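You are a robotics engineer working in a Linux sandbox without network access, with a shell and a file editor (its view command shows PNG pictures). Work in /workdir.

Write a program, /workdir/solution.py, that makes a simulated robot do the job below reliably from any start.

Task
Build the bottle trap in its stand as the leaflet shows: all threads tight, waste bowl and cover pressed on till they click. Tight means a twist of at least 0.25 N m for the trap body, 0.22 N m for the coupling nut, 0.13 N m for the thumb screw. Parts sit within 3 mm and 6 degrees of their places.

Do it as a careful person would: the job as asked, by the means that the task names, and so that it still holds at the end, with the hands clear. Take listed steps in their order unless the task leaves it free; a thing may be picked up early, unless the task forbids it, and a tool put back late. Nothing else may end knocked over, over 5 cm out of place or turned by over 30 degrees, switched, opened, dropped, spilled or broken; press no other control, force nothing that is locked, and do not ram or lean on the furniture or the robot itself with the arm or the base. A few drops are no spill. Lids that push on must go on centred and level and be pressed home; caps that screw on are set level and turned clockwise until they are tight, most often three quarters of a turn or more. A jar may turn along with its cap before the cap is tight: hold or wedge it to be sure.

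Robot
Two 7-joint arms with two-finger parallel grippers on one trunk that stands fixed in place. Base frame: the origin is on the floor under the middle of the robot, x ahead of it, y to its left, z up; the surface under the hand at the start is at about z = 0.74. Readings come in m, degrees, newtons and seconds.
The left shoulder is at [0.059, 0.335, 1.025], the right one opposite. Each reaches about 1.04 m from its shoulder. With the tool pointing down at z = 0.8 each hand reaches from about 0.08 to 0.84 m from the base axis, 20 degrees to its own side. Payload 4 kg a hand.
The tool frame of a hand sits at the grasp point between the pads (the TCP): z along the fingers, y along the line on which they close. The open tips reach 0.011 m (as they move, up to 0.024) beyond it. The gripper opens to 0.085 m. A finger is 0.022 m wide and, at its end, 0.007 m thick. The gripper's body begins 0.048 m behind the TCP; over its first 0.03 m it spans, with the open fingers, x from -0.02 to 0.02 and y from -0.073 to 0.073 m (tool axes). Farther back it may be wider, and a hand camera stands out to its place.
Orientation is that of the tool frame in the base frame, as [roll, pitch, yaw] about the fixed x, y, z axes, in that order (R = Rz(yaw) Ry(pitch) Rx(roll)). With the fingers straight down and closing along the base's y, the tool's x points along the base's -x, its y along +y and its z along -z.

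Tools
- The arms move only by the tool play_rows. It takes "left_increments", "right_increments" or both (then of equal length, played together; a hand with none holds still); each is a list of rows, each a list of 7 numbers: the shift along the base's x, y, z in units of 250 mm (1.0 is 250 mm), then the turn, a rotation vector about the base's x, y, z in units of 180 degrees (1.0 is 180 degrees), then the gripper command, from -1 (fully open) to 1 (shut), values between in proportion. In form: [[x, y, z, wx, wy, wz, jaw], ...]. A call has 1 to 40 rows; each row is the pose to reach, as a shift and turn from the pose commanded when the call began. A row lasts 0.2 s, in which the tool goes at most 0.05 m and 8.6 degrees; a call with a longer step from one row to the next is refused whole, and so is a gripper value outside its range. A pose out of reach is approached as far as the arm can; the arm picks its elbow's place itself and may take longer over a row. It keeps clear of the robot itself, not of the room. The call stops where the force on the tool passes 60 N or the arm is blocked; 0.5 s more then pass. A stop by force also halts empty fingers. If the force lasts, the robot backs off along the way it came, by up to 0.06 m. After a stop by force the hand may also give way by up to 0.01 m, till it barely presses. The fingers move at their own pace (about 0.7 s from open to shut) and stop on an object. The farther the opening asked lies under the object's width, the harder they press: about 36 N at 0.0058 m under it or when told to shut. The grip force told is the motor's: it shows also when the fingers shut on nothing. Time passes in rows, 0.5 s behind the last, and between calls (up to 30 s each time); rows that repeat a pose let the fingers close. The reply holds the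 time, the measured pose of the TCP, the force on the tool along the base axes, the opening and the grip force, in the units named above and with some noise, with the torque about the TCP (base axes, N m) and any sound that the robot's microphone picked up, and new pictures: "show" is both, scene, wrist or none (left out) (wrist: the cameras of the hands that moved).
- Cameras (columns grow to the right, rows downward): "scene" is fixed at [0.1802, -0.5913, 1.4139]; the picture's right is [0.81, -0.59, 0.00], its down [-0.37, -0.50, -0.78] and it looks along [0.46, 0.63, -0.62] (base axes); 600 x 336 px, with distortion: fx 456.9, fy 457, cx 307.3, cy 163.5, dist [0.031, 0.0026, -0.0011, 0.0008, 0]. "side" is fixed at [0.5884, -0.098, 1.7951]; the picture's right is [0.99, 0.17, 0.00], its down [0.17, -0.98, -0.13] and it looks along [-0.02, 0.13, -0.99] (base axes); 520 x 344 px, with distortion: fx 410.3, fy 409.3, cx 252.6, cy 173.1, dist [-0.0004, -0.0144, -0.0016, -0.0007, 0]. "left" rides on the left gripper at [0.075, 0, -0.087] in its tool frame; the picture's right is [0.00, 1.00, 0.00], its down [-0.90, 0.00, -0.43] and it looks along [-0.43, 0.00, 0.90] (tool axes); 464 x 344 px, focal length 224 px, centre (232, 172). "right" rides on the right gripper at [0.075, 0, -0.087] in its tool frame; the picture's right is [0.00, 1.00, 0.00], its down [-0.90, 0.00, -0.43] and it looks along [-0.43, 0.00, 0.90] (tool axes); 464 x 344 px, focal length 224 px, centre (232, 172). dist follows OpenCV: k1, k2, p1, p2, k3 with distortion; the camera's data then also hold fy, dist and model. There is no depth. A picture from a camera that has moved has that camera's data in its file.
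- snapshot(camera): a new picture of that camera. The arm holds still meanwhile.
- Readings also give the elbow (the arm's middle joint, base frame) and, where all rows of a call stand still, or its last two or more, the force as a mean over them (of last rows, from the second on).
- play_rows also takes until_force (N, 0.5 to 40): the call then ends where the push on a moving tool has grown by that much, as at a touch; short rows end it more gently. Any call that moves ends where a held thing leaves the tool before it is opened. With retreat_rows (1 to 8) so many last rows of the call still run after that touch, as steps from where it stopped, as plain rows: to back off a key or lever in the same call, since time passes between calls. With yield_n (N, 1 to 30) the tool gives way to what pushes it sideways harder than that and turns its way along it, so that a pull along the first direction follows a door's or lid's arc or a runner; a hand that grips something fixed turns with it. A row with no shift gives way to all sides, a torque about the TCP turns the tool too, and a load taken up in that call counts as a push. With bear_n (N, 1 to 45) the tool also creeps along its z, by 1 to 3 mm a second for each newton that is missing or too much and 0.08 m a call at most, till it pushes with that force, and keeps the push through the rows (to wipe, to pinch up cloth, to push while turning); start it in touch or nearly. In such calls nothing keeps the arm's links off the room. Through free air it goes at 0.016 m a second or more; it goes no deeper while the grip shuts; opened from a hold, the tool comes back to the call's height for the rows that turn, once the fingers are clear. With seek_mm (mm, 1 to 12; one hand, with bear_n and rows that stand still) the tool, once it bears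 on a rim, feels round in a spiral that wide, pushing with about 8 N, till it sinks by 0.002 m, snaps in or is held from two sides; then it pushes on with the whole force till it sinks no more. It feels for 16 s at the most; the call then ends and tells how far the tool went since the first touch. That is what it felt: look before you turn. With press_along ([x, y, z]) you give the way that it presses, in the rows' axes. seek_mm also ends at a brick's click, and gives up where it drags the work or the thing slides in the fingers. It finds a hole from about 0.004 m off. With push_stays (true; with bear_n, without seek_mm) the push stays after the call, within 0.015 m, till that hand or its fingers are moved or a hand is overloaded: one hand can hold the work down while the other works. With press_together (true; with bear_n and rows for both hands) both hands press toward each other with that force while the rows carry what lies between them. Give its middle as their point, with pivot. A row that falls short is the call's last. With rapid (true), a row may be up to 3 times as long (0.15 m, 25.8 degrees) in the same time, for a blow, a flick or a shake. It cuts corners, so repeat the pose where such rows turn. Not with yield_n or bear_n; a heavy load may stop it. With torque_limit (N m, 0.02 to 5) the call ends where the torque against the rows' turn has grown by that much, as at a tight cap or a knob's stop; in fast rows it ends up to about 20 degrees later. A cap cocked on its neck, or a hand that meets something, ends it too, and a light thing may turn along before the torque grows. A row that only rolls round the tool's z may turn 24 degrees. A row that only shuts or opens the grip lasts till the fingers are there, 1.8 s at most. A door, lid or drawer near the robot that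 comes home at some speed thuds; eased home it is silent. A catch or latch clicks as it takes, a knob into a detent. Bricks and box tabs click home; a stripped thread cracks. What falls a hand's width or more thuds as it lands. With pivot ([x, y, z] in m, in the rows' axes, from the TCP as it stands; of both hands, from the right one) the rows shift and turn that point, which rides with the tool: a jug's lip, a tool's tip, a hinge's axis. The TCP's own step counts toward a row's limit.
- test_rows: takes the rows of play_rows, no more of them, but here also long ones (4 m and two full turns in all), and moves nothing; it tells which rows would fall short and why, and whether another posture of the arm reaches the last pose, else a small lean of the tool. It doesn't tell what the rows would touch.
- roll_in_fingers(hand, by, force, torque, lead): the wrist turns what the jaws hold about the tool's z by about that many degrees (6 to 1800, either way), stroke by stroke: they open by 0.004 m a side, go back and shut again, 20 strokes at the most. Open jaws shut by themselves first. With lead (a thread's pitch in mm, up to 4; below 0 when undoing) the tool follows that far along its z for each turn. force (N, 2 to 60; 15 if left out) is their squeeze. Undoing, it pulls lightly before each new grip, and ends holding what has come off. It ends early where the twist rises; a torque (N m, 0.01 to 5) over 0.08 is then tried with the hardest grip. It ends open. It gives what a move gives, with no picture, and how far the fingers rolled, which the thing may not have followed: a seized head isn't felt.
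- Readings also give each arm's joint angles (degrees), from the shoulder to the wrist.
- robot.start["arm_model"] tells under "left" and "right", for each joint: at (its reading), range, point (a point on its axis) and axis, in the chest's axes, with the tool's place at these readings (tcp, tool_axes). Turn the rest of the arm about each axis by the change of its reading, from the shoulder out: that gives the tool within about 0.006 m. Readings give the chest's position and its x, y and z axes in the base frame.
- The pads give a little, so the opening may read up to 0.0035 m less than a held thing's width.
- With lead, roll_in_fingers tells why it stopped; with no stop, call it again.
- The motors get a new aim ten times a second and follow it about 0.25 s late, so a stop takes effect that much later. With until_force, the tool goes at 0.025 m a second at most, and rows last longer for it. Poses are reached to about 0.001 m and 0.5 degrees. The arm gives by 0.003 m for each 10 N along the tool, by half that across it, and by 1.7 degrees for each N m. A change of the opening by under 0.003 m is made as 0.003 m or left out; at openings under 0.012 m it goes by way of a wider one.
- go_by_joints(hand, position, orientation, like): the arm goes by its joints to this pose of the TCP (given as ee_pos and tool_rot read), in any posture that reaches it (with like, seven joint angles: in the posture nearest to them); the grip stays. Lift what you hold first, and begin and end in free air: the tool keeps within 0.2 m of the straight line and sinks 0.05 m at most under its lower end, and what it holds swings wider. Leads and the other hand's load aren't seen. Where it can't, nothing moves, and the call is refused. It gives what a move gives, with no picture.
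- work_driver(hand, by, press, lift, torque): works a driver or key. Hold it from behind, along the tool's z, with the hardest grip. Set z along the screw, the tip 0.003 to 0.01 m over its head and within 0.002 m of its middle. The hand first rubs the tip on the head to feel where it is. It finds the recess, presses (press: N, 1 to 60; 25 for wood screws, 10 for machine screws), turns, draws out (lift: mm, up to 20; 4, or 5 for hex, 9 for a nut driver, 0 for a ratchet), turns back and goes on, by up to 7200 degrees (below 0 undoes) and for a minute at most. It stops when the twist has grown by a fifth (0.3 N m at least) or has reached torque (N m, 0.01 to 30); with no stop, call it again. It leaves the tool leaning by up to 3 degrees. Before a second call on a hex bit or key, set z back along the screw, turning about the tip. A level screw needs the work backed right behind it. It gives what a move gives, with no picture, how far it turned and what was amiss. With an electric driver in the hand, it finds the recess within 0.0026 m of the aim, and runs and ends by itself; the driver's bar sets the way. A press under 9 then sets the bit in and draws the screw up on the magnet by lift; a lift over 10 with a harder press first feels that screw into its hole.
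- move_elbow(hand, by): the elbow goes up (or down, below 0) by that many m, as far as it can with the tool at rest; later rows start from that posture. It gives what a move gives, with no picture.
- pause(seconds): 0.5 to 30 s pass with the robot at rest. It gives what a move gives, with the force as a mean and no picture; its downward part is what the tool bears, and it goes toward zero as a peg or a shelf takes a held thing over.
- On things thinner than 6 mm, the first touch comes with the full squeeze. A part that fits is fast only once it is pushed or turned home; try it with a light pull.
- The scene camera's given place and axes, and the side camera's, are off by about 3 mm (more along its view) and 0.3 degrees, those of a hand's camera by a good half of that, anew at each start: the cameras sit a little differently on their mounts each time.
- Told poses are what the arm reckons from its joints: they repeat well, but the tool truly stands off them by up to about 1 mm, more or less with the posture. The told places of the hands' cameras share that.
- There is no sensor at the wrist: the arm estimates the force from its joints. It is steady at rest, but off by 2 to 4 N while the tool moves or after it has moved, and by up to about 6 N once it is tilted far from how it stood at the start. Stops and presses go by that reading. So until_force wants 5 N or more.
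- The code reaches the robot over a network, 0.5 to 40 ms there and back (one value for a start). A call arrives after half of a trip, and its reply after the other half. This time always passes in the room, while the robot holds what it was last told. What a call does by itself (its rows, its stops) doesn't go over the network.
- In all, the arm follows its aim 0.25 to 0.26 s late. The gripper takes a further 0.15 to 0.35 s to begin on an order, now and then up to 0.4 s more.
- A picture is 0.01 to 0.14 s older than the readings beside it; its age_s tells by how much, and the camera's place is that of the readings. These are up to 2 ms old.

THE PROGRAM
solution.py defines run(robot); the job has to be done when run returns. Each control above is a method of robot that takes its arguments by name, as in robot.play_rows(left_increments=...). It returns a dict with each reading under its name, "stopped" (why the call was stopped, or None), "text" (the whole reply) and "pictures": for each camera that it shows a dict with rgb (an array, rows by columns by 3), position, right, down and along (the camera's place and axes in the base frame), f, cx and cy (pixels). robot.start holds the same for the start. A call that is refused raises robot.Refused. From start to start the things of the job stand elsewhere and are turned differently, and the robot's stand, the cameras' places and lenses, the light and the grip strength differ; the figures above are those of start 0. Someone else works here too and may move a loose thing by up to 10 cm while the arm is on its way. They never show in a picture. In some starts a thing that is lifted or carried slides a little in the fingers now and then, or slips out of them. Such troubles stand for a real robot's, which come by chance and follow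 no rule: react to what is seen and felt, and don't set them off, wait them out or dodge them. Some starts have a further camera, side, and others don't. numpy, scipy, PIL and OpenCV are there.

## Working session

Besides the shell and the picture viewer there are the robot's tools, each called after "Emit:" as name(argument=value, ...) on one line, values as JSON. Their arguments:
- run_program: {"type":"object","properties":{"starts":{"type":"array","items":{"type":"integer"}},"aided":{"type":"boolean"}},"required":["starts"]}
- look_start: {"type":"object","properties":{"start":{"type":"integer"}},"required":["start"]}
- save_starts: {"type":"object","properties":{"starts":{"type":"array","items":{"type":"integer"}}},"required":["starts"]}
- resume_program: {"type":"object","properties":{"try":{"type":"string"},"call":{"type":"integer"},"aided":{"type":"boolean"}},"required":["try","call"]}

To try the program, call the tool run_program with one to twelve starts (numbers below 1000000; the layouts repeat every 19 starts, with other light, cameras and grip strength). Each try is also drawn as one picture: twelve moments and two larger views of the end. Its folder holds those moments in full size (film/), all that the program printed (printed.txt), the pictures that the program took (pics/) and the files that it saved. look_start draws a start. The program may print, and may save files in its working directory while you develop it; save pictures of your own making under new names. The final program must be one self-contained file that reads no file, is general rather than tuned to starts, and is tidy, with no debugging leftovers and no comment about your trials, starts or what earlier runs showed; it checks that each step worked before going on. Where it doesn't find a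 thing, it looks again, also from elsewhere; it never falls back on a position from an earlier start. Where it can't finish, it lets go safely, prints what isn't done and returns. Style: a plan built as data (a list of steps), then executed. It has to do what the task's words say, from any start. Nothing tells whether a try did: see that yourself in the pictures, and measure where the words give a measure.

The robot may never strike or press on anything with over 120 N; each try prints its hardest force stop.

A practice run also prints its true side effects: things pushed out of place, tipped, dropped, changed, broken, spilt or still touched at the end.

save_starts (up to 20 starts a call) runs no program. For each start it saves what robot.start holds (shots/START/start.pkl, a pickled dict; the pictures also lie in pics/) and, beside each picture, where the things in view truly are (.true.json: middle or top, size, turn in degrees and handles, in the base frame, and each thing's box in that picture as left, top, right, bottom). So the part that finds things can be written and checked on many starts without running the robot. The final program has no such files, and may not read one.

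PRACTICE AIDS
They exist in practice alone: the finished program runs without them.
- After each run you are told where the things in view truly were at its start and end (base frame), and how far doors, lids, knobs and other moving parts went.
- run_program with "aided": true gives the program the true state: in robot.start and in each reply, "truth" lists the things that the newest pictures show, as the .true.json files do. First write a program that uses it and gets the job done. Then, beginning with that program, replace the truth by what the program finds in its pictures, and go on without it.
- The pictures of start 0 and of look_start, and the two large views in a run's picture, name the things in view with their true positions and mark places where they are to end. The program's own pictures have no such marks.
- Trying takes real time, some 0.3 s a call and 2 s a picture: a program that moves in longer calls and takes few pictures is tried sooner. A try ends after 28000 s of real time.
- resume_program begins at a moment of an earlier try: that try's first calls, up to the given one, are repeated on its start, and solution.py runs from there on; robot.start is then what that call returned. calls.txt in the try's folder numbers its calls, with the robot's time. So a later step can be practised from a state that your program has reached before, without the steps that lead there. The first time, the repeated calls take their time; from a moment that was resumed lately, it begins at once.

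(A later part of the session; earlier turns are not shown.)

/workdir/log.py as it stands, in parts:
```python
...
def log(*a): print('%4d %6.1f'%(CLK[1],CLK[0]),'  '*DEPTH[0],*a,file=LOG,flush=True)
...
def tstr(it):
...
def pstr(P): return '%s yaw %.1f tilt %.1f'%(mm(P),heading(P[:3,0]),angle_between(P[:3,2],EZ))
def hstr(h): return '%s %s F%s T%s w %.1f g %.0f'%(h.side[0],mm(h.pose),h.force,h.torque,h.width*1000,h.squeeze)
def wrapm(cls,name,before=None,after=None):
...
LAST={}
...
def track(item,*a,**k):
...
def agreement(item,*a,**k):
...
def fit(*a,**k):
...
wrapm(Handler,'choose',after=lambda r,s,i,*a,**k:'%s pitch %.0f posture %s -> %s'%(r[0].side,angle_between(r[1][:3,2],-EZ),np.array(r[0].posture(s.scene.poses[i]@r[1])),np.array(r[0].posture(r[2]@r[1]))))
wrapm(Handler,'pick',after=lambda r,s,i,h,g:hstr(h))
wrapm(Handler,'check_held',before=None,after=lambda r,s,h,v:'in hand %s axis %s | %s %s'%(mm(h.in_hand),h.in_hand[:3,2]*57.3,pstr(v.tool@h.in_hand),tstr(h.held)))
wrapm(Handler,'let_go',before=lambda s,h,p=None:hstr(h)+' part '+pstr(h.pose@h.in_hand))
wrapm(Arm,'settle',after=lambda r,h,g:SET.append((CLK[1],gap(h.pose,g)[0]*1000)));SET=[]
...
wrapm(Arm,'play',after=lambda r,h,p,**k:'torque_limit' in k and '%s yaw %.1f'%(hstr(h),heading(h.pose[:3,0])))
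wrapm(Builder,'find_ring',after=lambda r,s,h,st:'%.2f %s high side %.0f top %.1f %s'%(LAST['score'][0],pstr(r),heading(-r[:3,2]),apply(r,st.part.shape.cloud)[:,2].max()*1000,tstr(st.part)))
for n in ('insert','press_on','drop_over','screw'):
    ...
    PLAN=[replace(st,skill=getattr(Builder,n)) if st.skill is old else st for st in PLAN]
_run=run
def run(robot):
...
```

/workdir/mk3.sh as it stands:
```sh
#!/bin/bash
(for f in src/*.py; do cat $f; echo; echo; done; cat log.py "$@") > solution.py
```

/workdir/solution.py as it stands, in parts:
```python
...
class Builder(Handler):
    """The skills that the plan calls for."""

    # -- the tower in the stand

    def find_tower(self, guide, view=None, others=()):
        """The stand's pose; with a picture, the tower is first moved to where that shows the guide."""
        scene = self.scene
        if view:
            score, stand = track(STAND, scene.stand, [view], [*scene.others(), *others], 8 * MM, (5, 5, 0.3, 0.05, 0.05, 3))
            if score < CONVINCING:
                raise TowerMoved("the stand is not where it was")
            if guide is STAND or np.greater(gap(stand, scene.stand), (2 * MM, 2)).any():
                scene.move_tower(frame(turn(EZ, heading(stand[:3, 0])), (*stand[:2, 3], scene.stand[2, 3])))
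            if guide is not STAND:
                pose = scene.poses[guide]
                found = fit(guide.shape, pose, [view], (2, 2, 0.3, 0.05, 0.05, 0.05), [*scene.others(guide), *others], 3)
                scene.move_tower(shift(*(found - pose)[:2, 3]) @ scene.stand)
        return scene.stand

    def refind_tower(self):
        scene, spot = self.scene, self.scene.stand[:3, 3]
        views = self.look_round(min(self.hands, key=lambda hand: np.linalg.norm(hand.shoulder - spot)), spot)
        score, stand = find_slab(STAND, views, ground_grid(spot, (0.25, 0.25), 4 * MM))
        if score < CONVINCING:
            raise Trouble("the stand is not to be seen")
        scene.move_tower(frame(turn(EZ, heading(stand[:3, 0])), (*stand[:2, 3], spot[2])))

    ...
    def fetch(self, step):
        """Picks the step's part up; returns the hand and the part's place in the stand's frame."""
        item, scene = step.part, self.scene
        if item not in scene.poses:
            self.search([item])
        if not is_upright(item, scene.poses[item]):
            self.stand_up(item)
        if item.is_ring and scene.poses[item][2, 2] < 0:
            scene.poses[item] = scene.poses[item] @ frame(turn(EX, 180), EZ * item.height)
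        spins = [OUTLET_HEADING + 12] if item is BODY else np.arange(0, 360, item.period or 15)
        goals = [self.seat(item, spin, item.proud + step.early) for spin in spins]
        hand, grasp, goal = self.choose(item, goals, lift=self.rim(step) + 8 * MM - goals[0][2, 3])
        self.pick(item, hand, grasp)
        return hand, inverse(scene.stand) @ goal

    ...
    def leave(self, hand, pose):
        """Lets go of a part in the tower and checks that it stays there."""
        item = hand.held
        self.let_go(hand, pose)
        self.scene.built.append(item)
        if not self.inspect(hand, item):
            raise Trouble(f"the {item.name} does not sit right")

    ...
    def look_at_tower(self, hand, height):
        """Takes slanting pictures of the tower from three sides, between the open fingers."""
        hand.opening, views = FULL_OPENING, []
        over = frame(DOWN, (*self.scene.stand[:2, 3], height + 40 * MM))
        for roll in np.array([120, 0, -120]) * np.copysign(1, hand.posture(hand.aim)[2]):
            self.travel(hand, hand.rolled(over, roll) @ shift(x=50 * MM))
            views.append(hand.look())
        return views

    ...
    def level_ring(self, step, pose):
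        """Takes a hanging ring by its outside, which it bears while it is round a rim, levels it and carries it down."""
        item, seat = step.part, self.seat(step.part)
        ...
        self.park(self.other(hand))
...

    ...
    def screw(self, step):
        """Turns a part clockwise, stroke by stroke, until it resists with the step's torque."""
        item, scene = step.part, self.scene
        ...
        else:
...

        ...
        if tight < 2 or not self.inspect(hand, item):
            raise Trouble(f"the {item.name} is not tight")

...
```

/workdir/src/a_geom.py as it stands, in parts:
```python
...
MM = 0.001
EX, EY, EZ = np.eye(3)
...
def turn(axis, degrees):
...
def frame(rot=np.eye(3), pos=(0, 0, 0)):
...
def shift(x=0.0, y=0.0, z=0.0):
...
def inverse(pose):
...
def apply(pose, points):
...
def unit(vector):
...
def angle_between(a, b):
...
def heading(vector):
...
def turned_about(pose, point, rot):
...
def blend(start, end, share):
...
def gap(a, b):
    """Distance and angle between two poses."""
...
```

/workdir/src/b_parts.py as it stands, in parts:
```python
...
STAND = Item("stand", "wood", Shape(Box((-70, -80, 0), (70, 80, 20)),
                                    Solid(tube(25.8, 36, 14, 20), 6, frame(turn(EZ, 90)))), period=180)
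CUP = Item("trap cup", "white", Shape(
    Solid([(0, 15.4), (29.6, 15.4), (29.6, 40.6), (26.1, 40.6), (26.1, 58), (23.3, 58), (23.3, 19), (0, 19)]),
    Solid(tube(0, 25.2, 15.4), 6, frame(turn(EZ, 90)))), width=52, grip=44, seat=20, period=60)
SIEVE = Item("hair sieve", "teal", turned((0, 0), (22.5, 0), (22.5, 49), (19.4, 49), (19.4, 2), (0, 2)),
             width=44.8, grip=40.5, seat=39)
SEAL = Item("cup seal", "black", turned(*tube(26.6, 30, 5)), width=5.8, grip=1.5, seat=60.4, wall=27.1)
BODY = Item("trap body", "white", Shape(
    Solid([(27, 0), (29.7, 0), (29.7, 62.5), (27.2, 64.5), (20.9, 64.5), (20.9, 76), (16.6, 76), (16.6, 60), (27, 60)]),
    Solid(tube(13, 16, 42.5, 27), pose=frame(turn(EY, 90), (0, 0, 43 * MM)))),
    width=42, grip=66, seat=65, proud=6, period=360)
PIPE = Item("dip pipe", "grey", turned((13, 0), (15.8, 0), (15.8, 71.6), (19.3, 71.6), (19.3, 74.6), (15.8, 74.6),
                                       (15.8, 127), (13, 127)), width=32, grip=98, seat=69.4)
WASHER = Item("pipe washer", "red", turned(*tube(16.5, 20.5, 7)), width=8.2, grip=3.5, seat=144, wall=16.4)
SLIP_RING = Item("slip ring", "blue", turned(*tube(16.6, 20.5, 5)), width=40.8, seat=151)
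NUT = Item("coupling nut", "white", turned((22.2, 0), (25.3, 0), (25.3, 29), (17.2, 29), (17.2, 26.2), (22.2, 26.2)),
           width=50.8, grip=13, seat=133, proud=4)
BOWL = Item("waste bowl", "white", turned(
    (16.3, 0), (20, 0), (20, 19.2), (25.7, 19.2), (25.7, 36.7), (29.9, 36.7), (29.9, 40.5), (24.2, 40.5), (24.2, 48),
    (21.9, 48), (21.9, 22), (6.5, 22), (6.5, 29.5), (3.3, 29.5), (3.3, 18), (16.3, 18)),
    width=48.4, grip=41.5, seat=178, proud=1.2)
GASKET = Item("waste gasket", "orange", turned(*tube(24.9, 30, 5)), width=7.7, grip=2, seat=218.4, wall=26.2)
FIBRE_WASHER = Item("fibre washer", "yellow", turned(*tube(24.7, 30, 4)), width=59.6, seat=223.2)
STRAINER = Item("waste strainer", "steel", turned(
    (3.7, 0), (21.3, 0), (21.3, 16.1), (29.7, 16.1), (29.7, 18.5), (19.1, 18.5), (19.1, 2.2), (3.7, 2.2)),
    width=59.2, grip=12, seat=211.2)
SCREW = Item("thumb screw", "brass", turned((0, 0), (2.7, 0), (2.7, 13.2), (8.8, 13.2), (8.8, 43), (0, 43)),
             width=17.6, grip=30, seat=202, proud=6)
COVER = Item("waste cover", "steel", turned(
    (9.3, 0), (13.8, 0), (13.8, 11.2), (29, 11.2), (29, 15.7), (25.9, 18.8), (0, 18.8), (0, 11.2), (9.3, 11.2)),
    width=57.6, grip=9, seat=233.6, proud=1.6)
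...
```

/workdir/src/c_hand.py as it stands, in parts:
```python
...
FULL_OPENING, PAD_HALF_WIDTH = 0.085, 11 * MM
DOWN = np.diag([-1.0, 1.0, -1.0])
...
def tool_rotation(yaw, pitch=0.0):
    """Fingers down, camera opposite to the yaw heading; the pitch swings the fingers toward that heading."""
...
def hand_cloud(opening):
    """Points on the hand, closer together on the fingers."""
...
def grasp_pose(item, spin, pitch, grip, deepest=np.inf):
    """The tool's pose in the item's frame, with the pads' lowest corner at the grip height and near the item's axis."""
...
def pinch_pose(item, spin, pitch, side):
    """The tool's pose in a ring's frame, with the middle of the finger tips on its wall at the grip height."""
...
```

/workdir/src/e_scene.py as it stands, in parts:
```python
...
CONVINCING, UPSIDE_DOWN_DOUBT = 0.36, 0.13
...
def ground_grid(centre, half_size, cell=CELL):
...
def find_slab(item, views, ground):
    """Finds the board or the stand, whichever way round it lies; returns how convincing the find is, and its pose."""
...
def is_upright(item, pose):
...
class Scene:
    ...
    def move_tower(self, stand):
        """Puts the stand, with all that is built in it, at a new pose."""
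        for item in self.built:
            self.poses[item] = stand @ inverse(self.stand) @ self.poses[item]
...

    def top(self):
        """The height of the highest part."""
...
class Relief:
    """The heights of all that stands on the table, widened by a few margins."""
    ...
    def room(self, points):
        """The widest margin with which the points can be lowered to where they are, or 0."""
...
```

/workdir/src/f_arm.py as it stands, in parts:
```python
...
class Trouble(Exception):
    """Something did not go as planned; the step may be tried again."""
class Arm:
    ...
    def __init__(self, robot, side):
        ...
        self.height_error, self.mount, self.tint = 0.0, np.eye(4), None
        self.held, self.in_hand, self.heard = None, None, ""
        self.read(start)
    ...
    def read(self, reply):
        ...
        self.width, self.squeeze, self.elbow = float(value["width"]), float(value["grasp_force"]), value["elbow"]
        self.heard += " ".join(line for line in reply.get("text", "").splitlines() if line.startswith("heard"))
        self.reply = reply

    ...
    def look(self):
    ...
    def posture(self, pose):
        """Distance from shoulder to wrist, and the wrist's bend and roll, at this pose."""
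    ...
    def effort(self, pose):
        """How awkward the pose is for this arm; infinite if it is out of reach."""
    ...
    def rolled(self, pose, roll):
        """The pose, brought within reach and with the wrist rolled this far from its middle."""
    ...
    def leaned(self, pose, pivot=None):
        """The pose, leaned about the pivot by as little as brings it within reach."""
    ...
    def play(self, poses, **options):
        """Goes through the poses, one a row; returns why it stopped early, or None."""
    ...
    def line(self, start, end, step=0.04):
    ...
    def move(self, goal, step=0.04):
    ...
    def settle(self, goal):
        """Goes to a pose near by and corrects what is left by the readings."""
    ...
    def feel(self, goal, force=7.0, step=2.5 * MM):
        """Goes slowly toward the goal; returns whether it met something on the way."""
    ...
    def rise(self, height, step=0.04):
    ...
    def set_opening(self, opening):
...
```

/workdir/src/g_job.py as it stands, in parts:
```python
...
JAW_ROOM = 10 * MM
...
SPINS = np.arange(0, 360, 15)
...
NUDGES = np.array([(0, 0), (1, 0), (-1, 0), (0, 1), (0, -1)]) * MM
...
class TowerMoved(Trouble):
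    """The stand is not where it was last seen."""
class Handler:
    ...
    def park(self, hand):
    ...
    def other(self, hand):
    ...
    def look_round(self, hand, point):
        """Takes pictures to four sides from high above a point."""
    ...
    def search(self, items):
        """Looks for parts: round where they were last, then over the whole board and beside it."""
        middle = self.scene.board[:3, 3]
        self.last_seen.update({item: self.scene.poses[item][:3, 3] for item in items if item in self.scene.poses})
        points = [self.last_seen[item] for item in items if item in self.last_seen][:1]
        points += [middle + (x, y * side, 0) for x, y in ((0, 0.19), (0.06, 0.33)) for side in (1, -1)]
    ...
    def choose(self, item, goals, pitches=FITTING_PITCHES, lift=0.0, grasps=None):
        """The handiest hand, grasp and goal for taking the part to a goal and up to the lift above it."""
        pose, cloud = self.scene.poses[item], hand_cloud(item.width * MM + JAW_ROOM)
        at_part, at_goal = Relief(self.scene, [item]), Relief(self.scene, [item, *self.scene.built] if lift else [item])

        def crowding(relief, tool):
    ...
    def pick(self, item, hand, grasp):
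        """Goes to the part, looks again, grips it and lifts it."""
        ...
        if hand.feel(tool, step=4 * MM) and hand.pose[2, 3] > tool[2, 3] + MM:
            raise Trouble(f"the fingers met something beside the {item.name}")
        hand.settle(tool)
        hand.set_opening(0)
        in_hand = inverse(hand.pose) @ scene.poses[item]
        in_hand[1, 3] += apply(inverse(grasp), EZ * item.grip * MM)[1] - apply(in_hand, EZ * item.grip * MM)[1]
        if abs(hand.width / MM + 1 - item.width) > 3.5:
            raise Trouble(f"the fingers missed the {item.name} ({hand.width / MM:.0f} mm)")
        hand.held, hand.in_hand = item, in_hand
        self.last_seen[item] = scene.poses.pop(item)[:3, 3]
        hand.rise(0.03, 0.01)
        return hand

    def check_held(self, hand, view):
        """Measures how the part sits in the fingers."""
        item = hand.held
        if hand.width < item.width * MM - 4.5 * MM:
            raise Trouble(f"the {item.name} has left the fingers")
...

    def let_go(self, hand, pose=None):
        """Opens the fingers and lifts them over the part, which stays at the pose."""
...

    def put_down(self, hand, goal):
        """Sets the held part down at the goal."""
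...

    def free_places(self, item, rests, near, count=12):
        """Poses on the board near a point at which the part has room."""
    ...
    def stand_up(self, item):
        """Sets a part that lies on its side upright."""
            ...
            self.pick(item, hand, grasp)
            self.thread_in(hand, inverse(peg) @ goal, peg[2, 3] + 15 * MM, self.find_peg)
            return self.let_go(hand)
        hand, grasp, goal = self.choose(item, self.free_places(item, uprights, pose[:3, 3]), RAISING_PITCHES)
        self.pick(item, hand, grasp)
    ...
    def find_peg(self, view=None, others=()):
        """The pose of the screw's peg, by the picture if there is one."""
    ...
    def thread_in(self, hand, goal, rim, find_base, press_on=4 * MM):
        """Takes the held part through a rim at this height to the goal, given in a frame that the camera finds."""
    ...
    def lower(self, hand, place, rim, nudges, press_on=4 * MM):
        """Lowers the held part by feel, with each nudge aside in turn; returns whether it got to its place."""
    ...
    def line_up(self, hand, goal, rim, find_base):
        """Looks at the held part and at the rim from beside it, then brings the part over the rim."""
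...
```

```bash
cd /workdir; cp -r src src_bak1; cat > src/h_build.py <<'E'
# ---------------------------------------------------------------- building

STIFFNESS = 1.5 / MM     # newtons of push for each metre that the aim lies below the hand
STROKE = 280.0
OUTLET_HEADING = -78.0


class Builder(Handler):
    """The skills that the plan calls for."""

    # -- the tower in the stand

    def seat(self, item, spin=0.0, above=0.0):
        return self.scene.stand @ frame(turn(EZ, spin), EZ * (item.seat + above) * MM)

    def spin(self, pose):
        return heading(pose[:3, 0]) - heading(self.scene.stand[:3, 0])

    def rim(self, step):
        return self.scene.stand[2, 3] + step.rim * MM

    def nearest_hand(self):
        return min(self.hands, key=lambda hand: np.linalg.norm(hand.shoulder - self.scene.stand[:3, 3]))

    def find_tower(self, guide, view=None, others=()):
        """The stand's pose; with a picture, the tower is first moved to where that shows the guide."""
        scene = self.scene
        if view:
            score, stand = track(STAND, scene.stand, [view], [*scene.others(), *others], 8 * MM, (5, 5, 0.3, 0.05, 0.05, 3))
            if score < CONVINCING:
                raise TowerMoved("the stand is not where it was")
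            if guide is STAND or np.greater(gap(stand, scene.stand), (2 * MM, 2)).any():
                scene.move_tower(stand)
            if guide is not STAND:
                pose = scene.poses[guide]
                found = fit(guide.shape, pose, [view], (2, 2, 0.3, 0.05, 0.05, 0.05), [*scene.others(guide), *others], 3)
                scene.move_tower(shift(*(found - pose)[:2, 3]) @ scene.stand)
        return scene.stand

    def refind_tower(self):
        spot = self.scene.stand[:3, 3]
        score, stand = find_slab(STAND, self.look_round(self.nearest_hand(), spot), ground_grid(spot, (0.25, 0.25), 4 * MM))
        if score < CONVINCING:
            raise TowerMoved("the stand is not to be seen")
        self.scene.move_tower(stand)

    def look_at_tower(self, hand, height):
        """Takes slanting pictures of the tower from three sides, between the open fingers."""
        self.park(self.other(hand))
        hand.opening, views = FULL_OPENING, []
        over = frame(DOWN, (*self.scene.stand[:2, 3], height + 35 * MM))
        for roll in np.array([120, 0, -120]) * np.copysign(1, hand.posture(hand.aim)[2]):
            self.travel(hand, hand.rolled(over, roll) @ shift(x=50 * MM))
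            views.append(hand.look())
        return views

    def inspect(self, hand, item):
        """Whether a picture shows the part in the tower as the scene has it."""
        scene, view = self.scene, hand.look()
        pose, others = scene.poses[item], scene.others(item)
        found = fit(item.shape, pose, [view], (2, 2, 3, 3, 3, 3), others)
        score = agreement(item, found, [view], others)[0]
        return score > 0.55 * scene.scores[item] and gap(found, pose)[0] < 2 * MM and angle_between(found[:3, 2], EZ) < 3

    def examine(self, hand, step):
        """Finds out whether the step's part is in its place, hangs on the tower or is not there at all."""
        item, scene = step.part, self.scene
        seat = self.seat(item, self.spin(self.last_seen[item]), item.proud)
        scene.poses[item] = shift(z=self.rim(step) - seat[2, 3]) @ seat
        views = self.look_at_tower(hand, self.rim(step) + item.height)
        del scene.poses[item]
        others, options = scene.others(), []
        radius, travel = item.shape.cloud[:, 1].max(), self.rim(step) - seat[2, 3]
        for tilt, side in [(0, 0), *itertools.product((5, 11, 19, 30), range(0, 360, 30))]:
            hinge = turn(EZ, side)
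            pose = seat @ turned_about(np.eye(4), radius * hinge[:, 0], turn(hinge[:, 1], tilt))
            moves = np.outer(np.arange(0, max(travel - radius * np.radians(tilt), 0) + 3 * MM, 2 * MM), EZ)
            scores = agreement(item, pose, views, others, moves)
            options.append((scores.max() + 0.05 * (tilt == 0), shift(*moves[scores.argmax()]) @ pose))
        poses = [fit(item.shape, pose, views, (1.5, 1.5, 2, 3, 3, 3), others)
                 for _, pose in sorted(options, key=lambda option: -option[0])[:3]]
        score, pose = max(((agreement(item, pose, views, others)[0], pose) for pose in poses), key=lambda find: find[0])
        if score < 0.5 * scene.scores[item]:
            return
        if pose[2, 3] + radius * np.radians(angle_between(pose[:3, 2], EZ)) < seat[2, 3] + 2.5 * MM:
            scene.built.append(item)
            pose = seat
        scene.poses[item] = pose

    # -- putting parts in

    def place(self, step):
        """Puts a part in its place in the tower."""
        item, scene = step.part, self.scene
        if item in scene.built:
            return
        if item not in scene.poses:
            self.search([item])
        if item.is_ring and scene.on_tower(scene.poses[item]):
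            hand = self.level_ring(step)
        else:
            hand, goal = self.fetch(step)
            (self.drop_over if item.wall else self.insert)(hand, goal, step)
        if item.is_ring or not self.inspect(hand, item):
            self.examine(hand, step)
        else:
            scene.built.append(item)
        if item not in scene.built:
            raise Trouble(f"the {item.name} does not sit right")

    def fetch(self, step):
        """Picks the step's part up; returns the hand and the part's place in the stand's frame."""
        item, scene = step.part, self.scene
        if not is_upright(item, scene.poses[item]):
            self.stand_up(item)
        if item.is_ring and scene.poses[item][2, 2] < 0:
            scene.poses[item] = scene.poses[item] @ frame(turn(EX, 180), EZ * item.height)
        spins = [OUTLET_HEADING] if item is BODY else np.arange(0, 360, item.period or 15)
        goals = [self.seat(item, spin, item.proud + step.early) for spin in spins]
        hand, grasp, goal = self.choose(item, goals, lift=self.rim(step) + 8 * MM - goals[0][2, 3])
        self.pick(item, hand, grasp)
        return hand, inverse(scene.stand) @ goal

    def insert(self, hand, goal, step):
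        place = self.thread_in(hand, goal, self.rim(step), partial(self.find_tower, step.guide), 0 if step.early else 4 * MM)
        self.let_go(hand, shift(z=-step.early * MM) @ place)

    def drop_over(self, hand, goal, step):
        """Lets a rubber ring go with the finger tips just above the rim."""
        item, rim = step.part, self.rim(step)
        place = self.line_up(hand, goal, rim, partial(self.find_tower, step.guide))
        self.check_held(hand, hand.look())
        tool = place @ inverse(hand.in_hand)
        tool = shift(z=rim + 0.5 * MM - apply(tool, hand_cloud(item.width * MM))[:, 2].min()) @ tool
        hand.settle(shift(z=(item.grip + 1.5) * MM) @ tool)
        hand.settle(tool)
        self.let_go(hand)

    def level_ring(self, step):
        """Takes a hanging ring by its outside, which it bears while it is round a rim, levels it and carries it down."""
        item, seat, pose = step.part, self.seat(step.part), self.scene.poses[step.part]
        outside = replace(item, width=np.ptp(item.shape.cloud[:, 0]) / MM, grip=-1)
        tilt, hinge = angle_between(pose[:3, 2], EZ), unit(np.cross(pose[:3, 2], EZ))
        top = apply(pose, item.shape.cloud)[:, 2].max() - item.height
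        level = frame(turn(hinge, tilt) @ pose[:3, :3], (*seat[:2, 3], top + MM))
        options = [(hand, pinch_pose(outside, heading(hinge @ pose[:3, :3]) + side, pitch, 0), abs(pitch))
                   for hand in self.hands for side in (90, -90) for pitch in range(-45, 46, 5)]
        hand, grasp, _ = min(options, key=lambda option: 0.1 * option[2] + sum(
            option[0].effort(place @ option[1]) for place in (pose, level)))
        self.park(self.other(hand))
        hand.opening = outside.width * MM + JAW_ROOM
        self.travel(hand, shift(z=self.rim(step) + 0.03 - pose[2, 3]) @ pose @ grasp)
        hand.feel(pose @ grasp, step=4 * MM)
        hand.settle(pose @ grasp)
        hand.set_opening(outside.width * MM - 5 * MM)
        hand.in_hand = inverse(grasp)
        hand.play([blend(pose, level, share) @ grasp for share in np.arange(1, 9) / 8])
        self.lower(hand, frame(level[:3, :3], seat[:3, 3] + 3 * MM * EZ), top, NUDGES, 7 * MM)
        self.withdraw(hand)
        return hand

    # -- pressing and screwing

    def reach_for(self, item, roll=None):
        """Brings a hand's open fingers round a part in the tower; returns the hand and its pose there."""
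        hand, scene = self.nearest_hand(), self.scene
        grasp = grasp_pose(item, 0, 0, item.grip * MM)
        roll = np.clip(hand.posture(hand.aim)[2], -90, 90) if roll is None else roll
        hand.opening = item.width * MM + JAW_ROOM
        self.travel(hand, shift(z=item.height - item.grip * MM + 25 * MM) @ hand.rolled(scene.poses[item] @ grasp, roll))
        self.find_tower(item, hand.look())
        tool = hand.rolled(scene.poses[item] @ grasp, roll)
        hand.settle(hand.leaned(shift(z=item.height - item.grip * MM + 5 * MM) @ tool))
        if hand.feel(tool) and hand.pose[2, 3] > tool[2, 3] + 2 * MM:
            raise Trouble(f"the fingers met something beside the {item.name}")
        return hand, tool

    def press(self, step):
        """Pushes a part down, a little harder each time, until it clicks."""
        item = step.part
        self.park(self.other(self.nearest_hand()))
        hand, tool = self.reach_for(item)
        hand.settle(tool)
        hand.grip(item)
        light = hand.force[2]
        while not hand.clicked and hand.force[2] - light < step.push and hand.aim[2, 3] > tool[2, 3] - 0.035:
            hand.play([shift(z=-2.5 * MM) @ hand.aim] * 3)
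        self.withdraw(hand)
        if not hand.clicked:
            raise Trouble(f"the {item.name} did not click")
        hand.clicked, self.scene.poses[item] = False, self.seat(item)

    def steady(self, hand):
        """Holds the waste bowl from the side."""
        scene = self.scene

        def hold(yaw):
            rot = tool_rotation(yaw, 90)
            return frame(rot, apply(scene.poses[BOWL], EZ * 20 * MM) - 8 * MM * rot[:, 2])

        yaw = min(-hand.outward * np.arange(45, 100, 15), key=lambda yaw: hand.effort(hold(yaw)))
        self.park(self.other(hand))
        hand.opening = 0.075
        self.travel(hand, hold(yaw) @ shift(z=-0.08))
        self.find_tower(BOWL, hand.look())
        hand.settle(hold(yaw) @ shift(z=-0.04))
        hand.feel(hold(yaw), step=4 * MM)
        hand.grip(BOWL)

    def screw(self, step):
        """Turns a part clockwise, stroke by stroke, until it resists with the step's torque."""
        item, scene, holder = step.part, self.scene, self.other(self.nearest_hand())
        (self.steady if step.steadied else self.park)(holder)
        hand, _ = self.reach_for(item, -STROKE / 2)
        grasp, tight = grasp_pose(item, 0, 0, item.grip * MM), 0
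        left = 360 * (scene.poses[item] - self.seat(item))[2, 3] / MM / step.lead
        for _ in range(16):
            hand.settle(hand.rolled(scene.poses[item] @ grasp, -STROKE / 2))
            hand.grip(item)
            first = hand.aim
            hand.play([shift(z=-step.push / STIFFNESS * (1 if left < STROKE + 90 else 0.3)) @ first] * 2)
            angles = [0.0]
            while angles[-1] < STROKE:
                angles.append(min(STROKE, angles[-1] + (20 if left - angles[-1] > 80 else 2.5)))
            pushed = hand.aim
            stopped = hand.play([pushed @ frame(turn(EZ, angle)) for angle in angles[1:]], torque_limit=step.torque)
            turned = (heading(first[:3, 0]) - heading(hand.pose[:3, 0]) + 20) % 360 - 20
            left -= turned
            scene.poses[item] = self.seat(item, self.spin(scene.poses[item]) - turned, max(0.0, left) / 360 * step.lead)
            hand.play([hand.pose])
            hand.set_opening(item.width * MM + JAW_ROOM)
            tight += bool(stopped)
            if tight == 2:
                break
            back = np.linspace(turned, 0, int(abs(turned) / 20) + 2)[1:]
            hand.play([hand.aim @ frame(turn(EZ, angle - turned)) for angle in back])
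        self.withdraw(hand)
        if step.steadied:
            holder.set_opening(0.075)
            holder.move(holder.aim @ shift(z=-0.08))
        if tight < 2 or not self.inspect(hand, item):
            raise Trouble(f"the {item.name} is not tight")

    # -- troubles

    def clear_hands(self):
        """Puts down what the hands hold and takes them out of the way."""
        for hand in sorted(self.hands, key=lambda hand: hand.pose[2, 2]):
            hand.rest()
            hand.aim = hand.pose
            if hand.holds():
                self.put_away(hand)
            if hand.held:
                self.last_seen[hand.held], hand.held = hand.load, None
            self.withdraw(hand)
            self.park(hand)

    def recover(self, step, trouble):
        """Clears the hands and finds the tower, and a part that got lost over it, again."""
        self.clear_hands()
        if isinstance(trouble, TowerMoved):
            self.refind_tower()
        if step.part not in self.scene.poses and self.scene.on_tower(self.last_seen[step.part]):
            self.examine(self.nearest_hand(), step)
E
cat > src/i_plan.py <<'E'
# ---------------------------------------------------------------- the plan

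@dataclass(frozen=True)
class Step:
    """One step of the leaflet (lengths in mm)."""

    skill: object
    part: Item
    guide: Item = None       # the piece on which the part is lined up
    rim: float = 0.0         # height above the board of what the part has to pass
    early: float = 0.0       # how far above its seat the fingers let go of it
    lead: float = 0.0        # of the thread
    torque: float = 0.0      # N m to tighten with
    push: float = 0.0        # N to bear down with
    steadied: bool = False   # whether the other hand holds the bowl


PLAN = [
    Step(Builder.place, CUP, guide=STAND, rim=34),
    Step(Builder.place, SIEVE, guide=CUP, rim=78),
    Step(Builder.place, SEAL, guide=CUP, rim=88),
    Step(Builder.place, BODY, guide=CUP, rim=88),
    Step(Builder.screw, BODY, lead=2, torque=0.4, push=22),
    Step(Builder.place, PIPE, guide=BODY, rim=141),
    Step(Builder.place, WASHER, guide=PIPE, rim=196),
    Step(Builder.place, SLIP_RING, guide=PIPE, rim=196),
    Step(Builder.place, NUT, guide=PIPE, rim=196),
    Step(Builder.screw, NUT, lead=2, torque=0.35, push=18),
    Step(Builder.place, BOWL, guide=PIPE, rim=196),
    Step(Builder.press, BOWL, push=35),
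    Step(Builder.place, GASKET, guide=BOWL, rim=226),
    Step(Builder.place, FIBRE_WASHER, guide=BOWL, rim=226),
    Step(Builder.place, STRAINER, guide=BOWL, rim=227, early=4.5),
    Step(Builder.place, SCREW, guide=STRAINER, rim=230),
    Step(Builder.screw, SCREW, lead=1, torque=0.22, push=6, steadied=True),
    Step(Builder.place, COVER, guide=SCREW, rim=245),
    Step(Builder.press, COVER, push=35),
]
ATTEMPTS = 8


def persist(robot, action, recover=lambda trouble: None):
    """Does something, recovering from troubles and trying again; returns the last trouble if it never works."""
    trouble = None
    for _ in range(ATTEMPTS):
        try:
            if trouble:
                recover(trouble)
            action()
            return None
        except (Trouble, robot.Refused) as error:
            trouble = error
    return trouble


def run(robot):
    builder, todo = Builder(robot), list(PLAN)
    trouble = persist(robot, builder.survey)
    while todo and not trouble:
        step = todo[0]
        trouble = persist(robot, partial(step.skill, builder, step), partial(builder.recover, step))
        todo = todo if trouble else todo[1:]
    if builder.scene:
        persist(robot, builder.clear_hands)
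    if trouble:
        print(f"Stopped: {trouble}. Not done:", ", ".join(f"{step.skill.__name__} the {step.part.name}" for step in todo))
    else:
        print("The bottle trap is built.")
E
python - <<'E'
p='/workdir/src/g_job.py';s=open(p).read()
def rep(a,b,n=1):
    global s
    assert a in s,a
    s=s.replace(a,b)
rep('''        self.last_seen.update({item: self.scene.poses[item][:3, 3] for item in items if item in self.scene.poses})
        points = [self.last_seen[item] for item in items if item in self.last_seen][:1]''','''        self.last_seen.update({item: self.scene.poses[item] for item in items if item in self.scene.poses})
        points = [self.last_seen[item][:3, 3] for item in items if item in self.last_seen][:1]''')
rep('''        hand.settle(tool)
        hand.set_opening(0)
        in_hand = inverse(hand.pose) @ scene.poses[item]
''','''        hand.settle(tool)
        self.last_seen[item] = scene.poses.pop(item)
        hand.grip(item)
        in_hand = inverse(hand.pose) @ self.last_seen[item]
''')
rep('''        if abs(hand.width / MM + 1 - item.width) > 3.5:
            raise Trouble(f"the fingers missed the {item.name} ({hand.width / MM:.0f} mm)")
        hand.held, hand.in_hand = item, in_hand
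        self.last_seen[item] = scene.poses.pop(item)[:3, 3]
        hand.rise(0.03, 0.01)
        return hand
''','''        hand.held, hand.in_hand = item, in_hand
        hand.rise(0.03, 0.01)
''')
rep("if hand.width < item.width * MM - 4.5 * MM:","if not hand.holds():")
a=s.index('    def let_go(');b=s.index('    def put_down(')
s=s[:a]+'''    def withdraw(self, hand):
        """Opens the fingers a little and lifts them clear."""
        if hand.force[2] > 4:
            hand.play([shift(z=0.3 * MM) @ hand.pose])
        if hand.opening < hand.width - MM or hand.width < MM:
            hand.set_opening(hand.width + JAW_ROOM)
        lack = Relief(self.scene).lack(apply(hand.aim, hand.cloud()))
        if lack > 0:
            hand.rise(lack + 10 * MM, 0.02)

    def let_go(self, hand, pose=None):
        """Opens the fingers and lifts them over the part, which stays at the pose."""
        self.scene.poses[hand.held] = self.last_seen[hand.held] = hand.load if pose is None else pose
        hand.held = None
        self.withdraw(hand)

'''+s[b:]
rep('''    def free_places(''','''    def put_away(self, hand):
        """Finds a place for the held part and sets it down there, the way up that it came."""
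        item, rest = hand.held, frame(self.last_seen[hand.held][:3, :3])
        rests = [frame(turn(EZ, spin)) @ rest for spin in SPINS]
        if item is SCREW and is_upright(item, rest):
            return self.put_in_peg(hand, min(rests, key=lambda rest: hand.effort(self.find_peg() @ rest @ inverse(hand.in_hand))))
        relief, cloud = Relief(self.scene), hand_cloud(item.width * MM + JAW_ROOM)

        def cost(place):
            tool = place @ inverse(hand.in_hand)
            return hand.effort(tool) - relief.room(apply(tool, cloud)) / MM

        self.put_down(hand, min(self.free_places(item, rests, self.scene.board[:3, 3] + 0.2 * hand.outward * EY), key=cost))

    def put_in_peg(self, hand, upright):
        self.thread_in(hand, shift(z=2 * MM) @ upright, self.find_peg()[2, 3] + 15 * MM, self.find_peg)
        self.let_go(hand)

    def free_places(''')
rep('''            self.thread_in(hand, inverse(peg) @ goal, peg[2, 3] + 15 * MM, self.find_peg)
            return self.let_go(hand)
''','''            return self.put_in_peg(hand, frame((inverse(peg) @ goal)[:3, :3]))
''')
rep('''        at_part, at_goal = Relief(self.scene, [item]), Relief(self.scene, [item, *self.scene.built] if lift else [item])
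''','''        at_part, at_goal = (Relief(self.scene, [item, *self.scene.built * self.scene.on_tower(place)]) for place in (pose, goals[0]))
''')
open(p,'w').write(s)

p='/workdir/src/f_arm.py';s=open(p).read()
rep('self.held, self.in_hand, self.heard = None, None, ""','self.held, self.in_hand, self.clicked = None, None, False')
rep('''        self.heard += " ".join(line for line in reply.get("text", "").splitlines() if line.startswith("heard"))
''','''        heard = " ".join(line for line in reply.get("text", "").splitlines() if line.startswith("heard"))
        self.clicked |= "snap" in heard or "click" in heard
''')
s=s.rstrip('\n')+'''

    def grip(self, item):
        self.set_opening(0)
        if abs(self.width / MM - item.width) > 4:
            raise Trouble(f"the fingers missed the {item.name}")

    def holds(self):
        return self.held is not None and abs(self.width / MM - self.held.width) < 4.5
'''
open(p,'w').write(s)

p='/workdir/src/e_scene.py';s=open(p).read()
rep('''        """Puts the stand, with all that is built in it, at a new pose."""
''','''        """Moves the stand on the level, with all that is built in it."""
        stand = frame(turn(EZ, heading(stand[:3, 0])), (*stand[:2, 3], self.stand[2, 3]))
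''')
rep('''    def top(self):''','''    def on_tower(self, pose):
        """Whether something at this pose is in the stand or over it."""
        offset = pose[:3, 3] - self.stand[:3, 3]
        return bool(np.linalg.norm(offset[:2]) < 25 * MM and offset[2] > 15 * MM)

    def top(self):''')
open(p,'w').write(s)

p='/workdir/log.py';s=open(p).read()
a=s.index("wrapm(Builder,'find_ring'");b=s.index("_run=run")
s=s[:a]+'''wrapm(Builder,'examine',after=lambda r,s,h,st:'%s %.2f/%.2f %s %s'%(st.part in s.scene.built,LAST['score'][0],s.scene.scores[st.part],pstr(s.scene.poses[st.part]) if st.part in s.scene.poses else 'ABSENT',tstr(st.part)))
wrapm(Builder,'recover',before=lambda s,st,t:'#### '+repr(t))
wrapm(Builder,'put_away',before=lambda s,h:h.held.name)
wrapm(Arm,'grip',after=lambda r,h,i:hstr(h))
wrapm(Builder,'withdraw',before=lambda s,h:hstr(h))
for n in ('place','press','screw'):
    old=getattr(Builder,n);wrapm(Builder,n,before=lambda s,st:'==== '+st.part.name);getattr(Builder,n).__name__=n
    PLAN=[replace(st,skill=getattr(Builder,n)) if st.skill is old else st for st in PLAN]
'''+s[b:]
s=s.replace("wrapm(Handler,'pick',after=lambda r,s,i,h,g:hstr(h))\n","").replace("wrapm(Handler,'let_go',before=lambda s,h,p=None:hstr(h)+' part '+pstr(h.pose@h.in_hand))","wrapm(Handler,'let_go',before=lambda s,h,p=None:' part '+pstr(h.pose@h.in_hand))")
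open(p,'w').write(s)
E
./mk3.sh; python -c "import solution"; rm -f log.txt
```

```text
(no output)
```

Emit:
run_program(starts=[7], aided=true)

```text
start 7: the program ran to its end; ended at 1871 s after 1357 calls; force stops 0; side effects: none; picture: runs/042_start7/film.png
truly, at the start (base frame, m): trap cup middle [0.461, 0.131, 0.785], turned -90.0 degrees; hair sieve middle [0.46, 0.032, 0.78], turned -22.0 degrees; cup seal middle [0.641, 0.131, 0.765], turned -90.0 degrees; dip pipe middle [0.551, 0.221, 0.819], turned -90.0 degrees; pipe washer middle [0.461, 0.221, 0.766], turned -90.0 degrees; slip ring middle [0.461, 0.306, 0.765], turned -90.0 degrees; waste gasket middle [0.551, -0.129, 0.765], turned -90.0 degrees; fibre washer middle [0.641, -0.129, 0.765], turned -90.0 degrees; waste strainer middle [0.478, -0.285, 0.765], turned -161.0 degrees; trap body middle [0.641, 0.241, 0.794], turned 90.0 degrees; coupling nut middle [0.544, 0.335, 0.77], turned 14.0 degrees; waste bowl middle [0.461, -0.129, 0.78], turned -90.0 degrees; thumb screw middle [0.492, -0.203, 0.765], turned -143.0 degrees; waste cover middle [0.59, -0.21, 0.765], turned 71.0 degrees; trap stand middle [0.586, 0.001, 0.773], turned -90.0 degrees; trap parts board middle [0.546, 0.001, 0.759], turned -90.0 degrees
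truly, at the end (base frame, m): trap cup middle [0.587, 0.002, 0.805], turned -32.0 degrees; hair sieve middle [0.587, 0.001, 0.819], turned -10.0 degrees; cup seal middle [0.587, 0.001, 0.818], turned -94.0 degrees; dip pipe middle [0.588, 0.002, 0.888], turned -109.0 degrees; pipe washer middle [0.588, 0.002, 0.903], turned -110.0 degrees; slip ring middle [0.587, 0.001, 0.909], turned -82.0 degrees; waste gasket middle [0.491, 0.041, 0.769], turned 157.0 degrees; fibre washer middle [0.641, -0.129, 0.765], turned -90.0 degrees; waste strainer middle [0.478, -0.285, 0.765], turned -161.0 degrees; trap body middle [0.589, -0.018, 0.859], turned -84.0 degrees; coupling nut middle [0.587, 0.002, 0.901], turned -25.0 degrees; waste bowl middle [0.588, 0.002, 0.958], turned -91.0 degrees; thumb screw middle [0.494, -0.205, 0.765], turned -54.0 degrees; waste cover middle [0.59, -0.21, 0.765], turned 71.0 degrees; brown mailer left front ear middle [0.42, -0.561, 0.741], turned to -0.0 degrees (shut 90.0, open 0.0); brown mailer left inner wall middle [0.509, -0.483, 0.741], turned to 0.0 degrees (shut 90.0, open 0.0)
truly, parts that move: brown mailer left inner wall turns from 90 (shut) to 0 (open) degrees: 0 at the start, 0 to 0 on the way, 0 at the end; brown mailer left front ear turns from 90 (shut) to 0 (open) degrees: -0 at the start, -0 to -0 on the way, -0 at the end
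Stopped: not to be seen: waste gasket. Not done: place the waste gasket, place the fibre washer, place the waste strainer, place the thumb screw, screw the thumb screw, place the waste cover, press the waste cover
```

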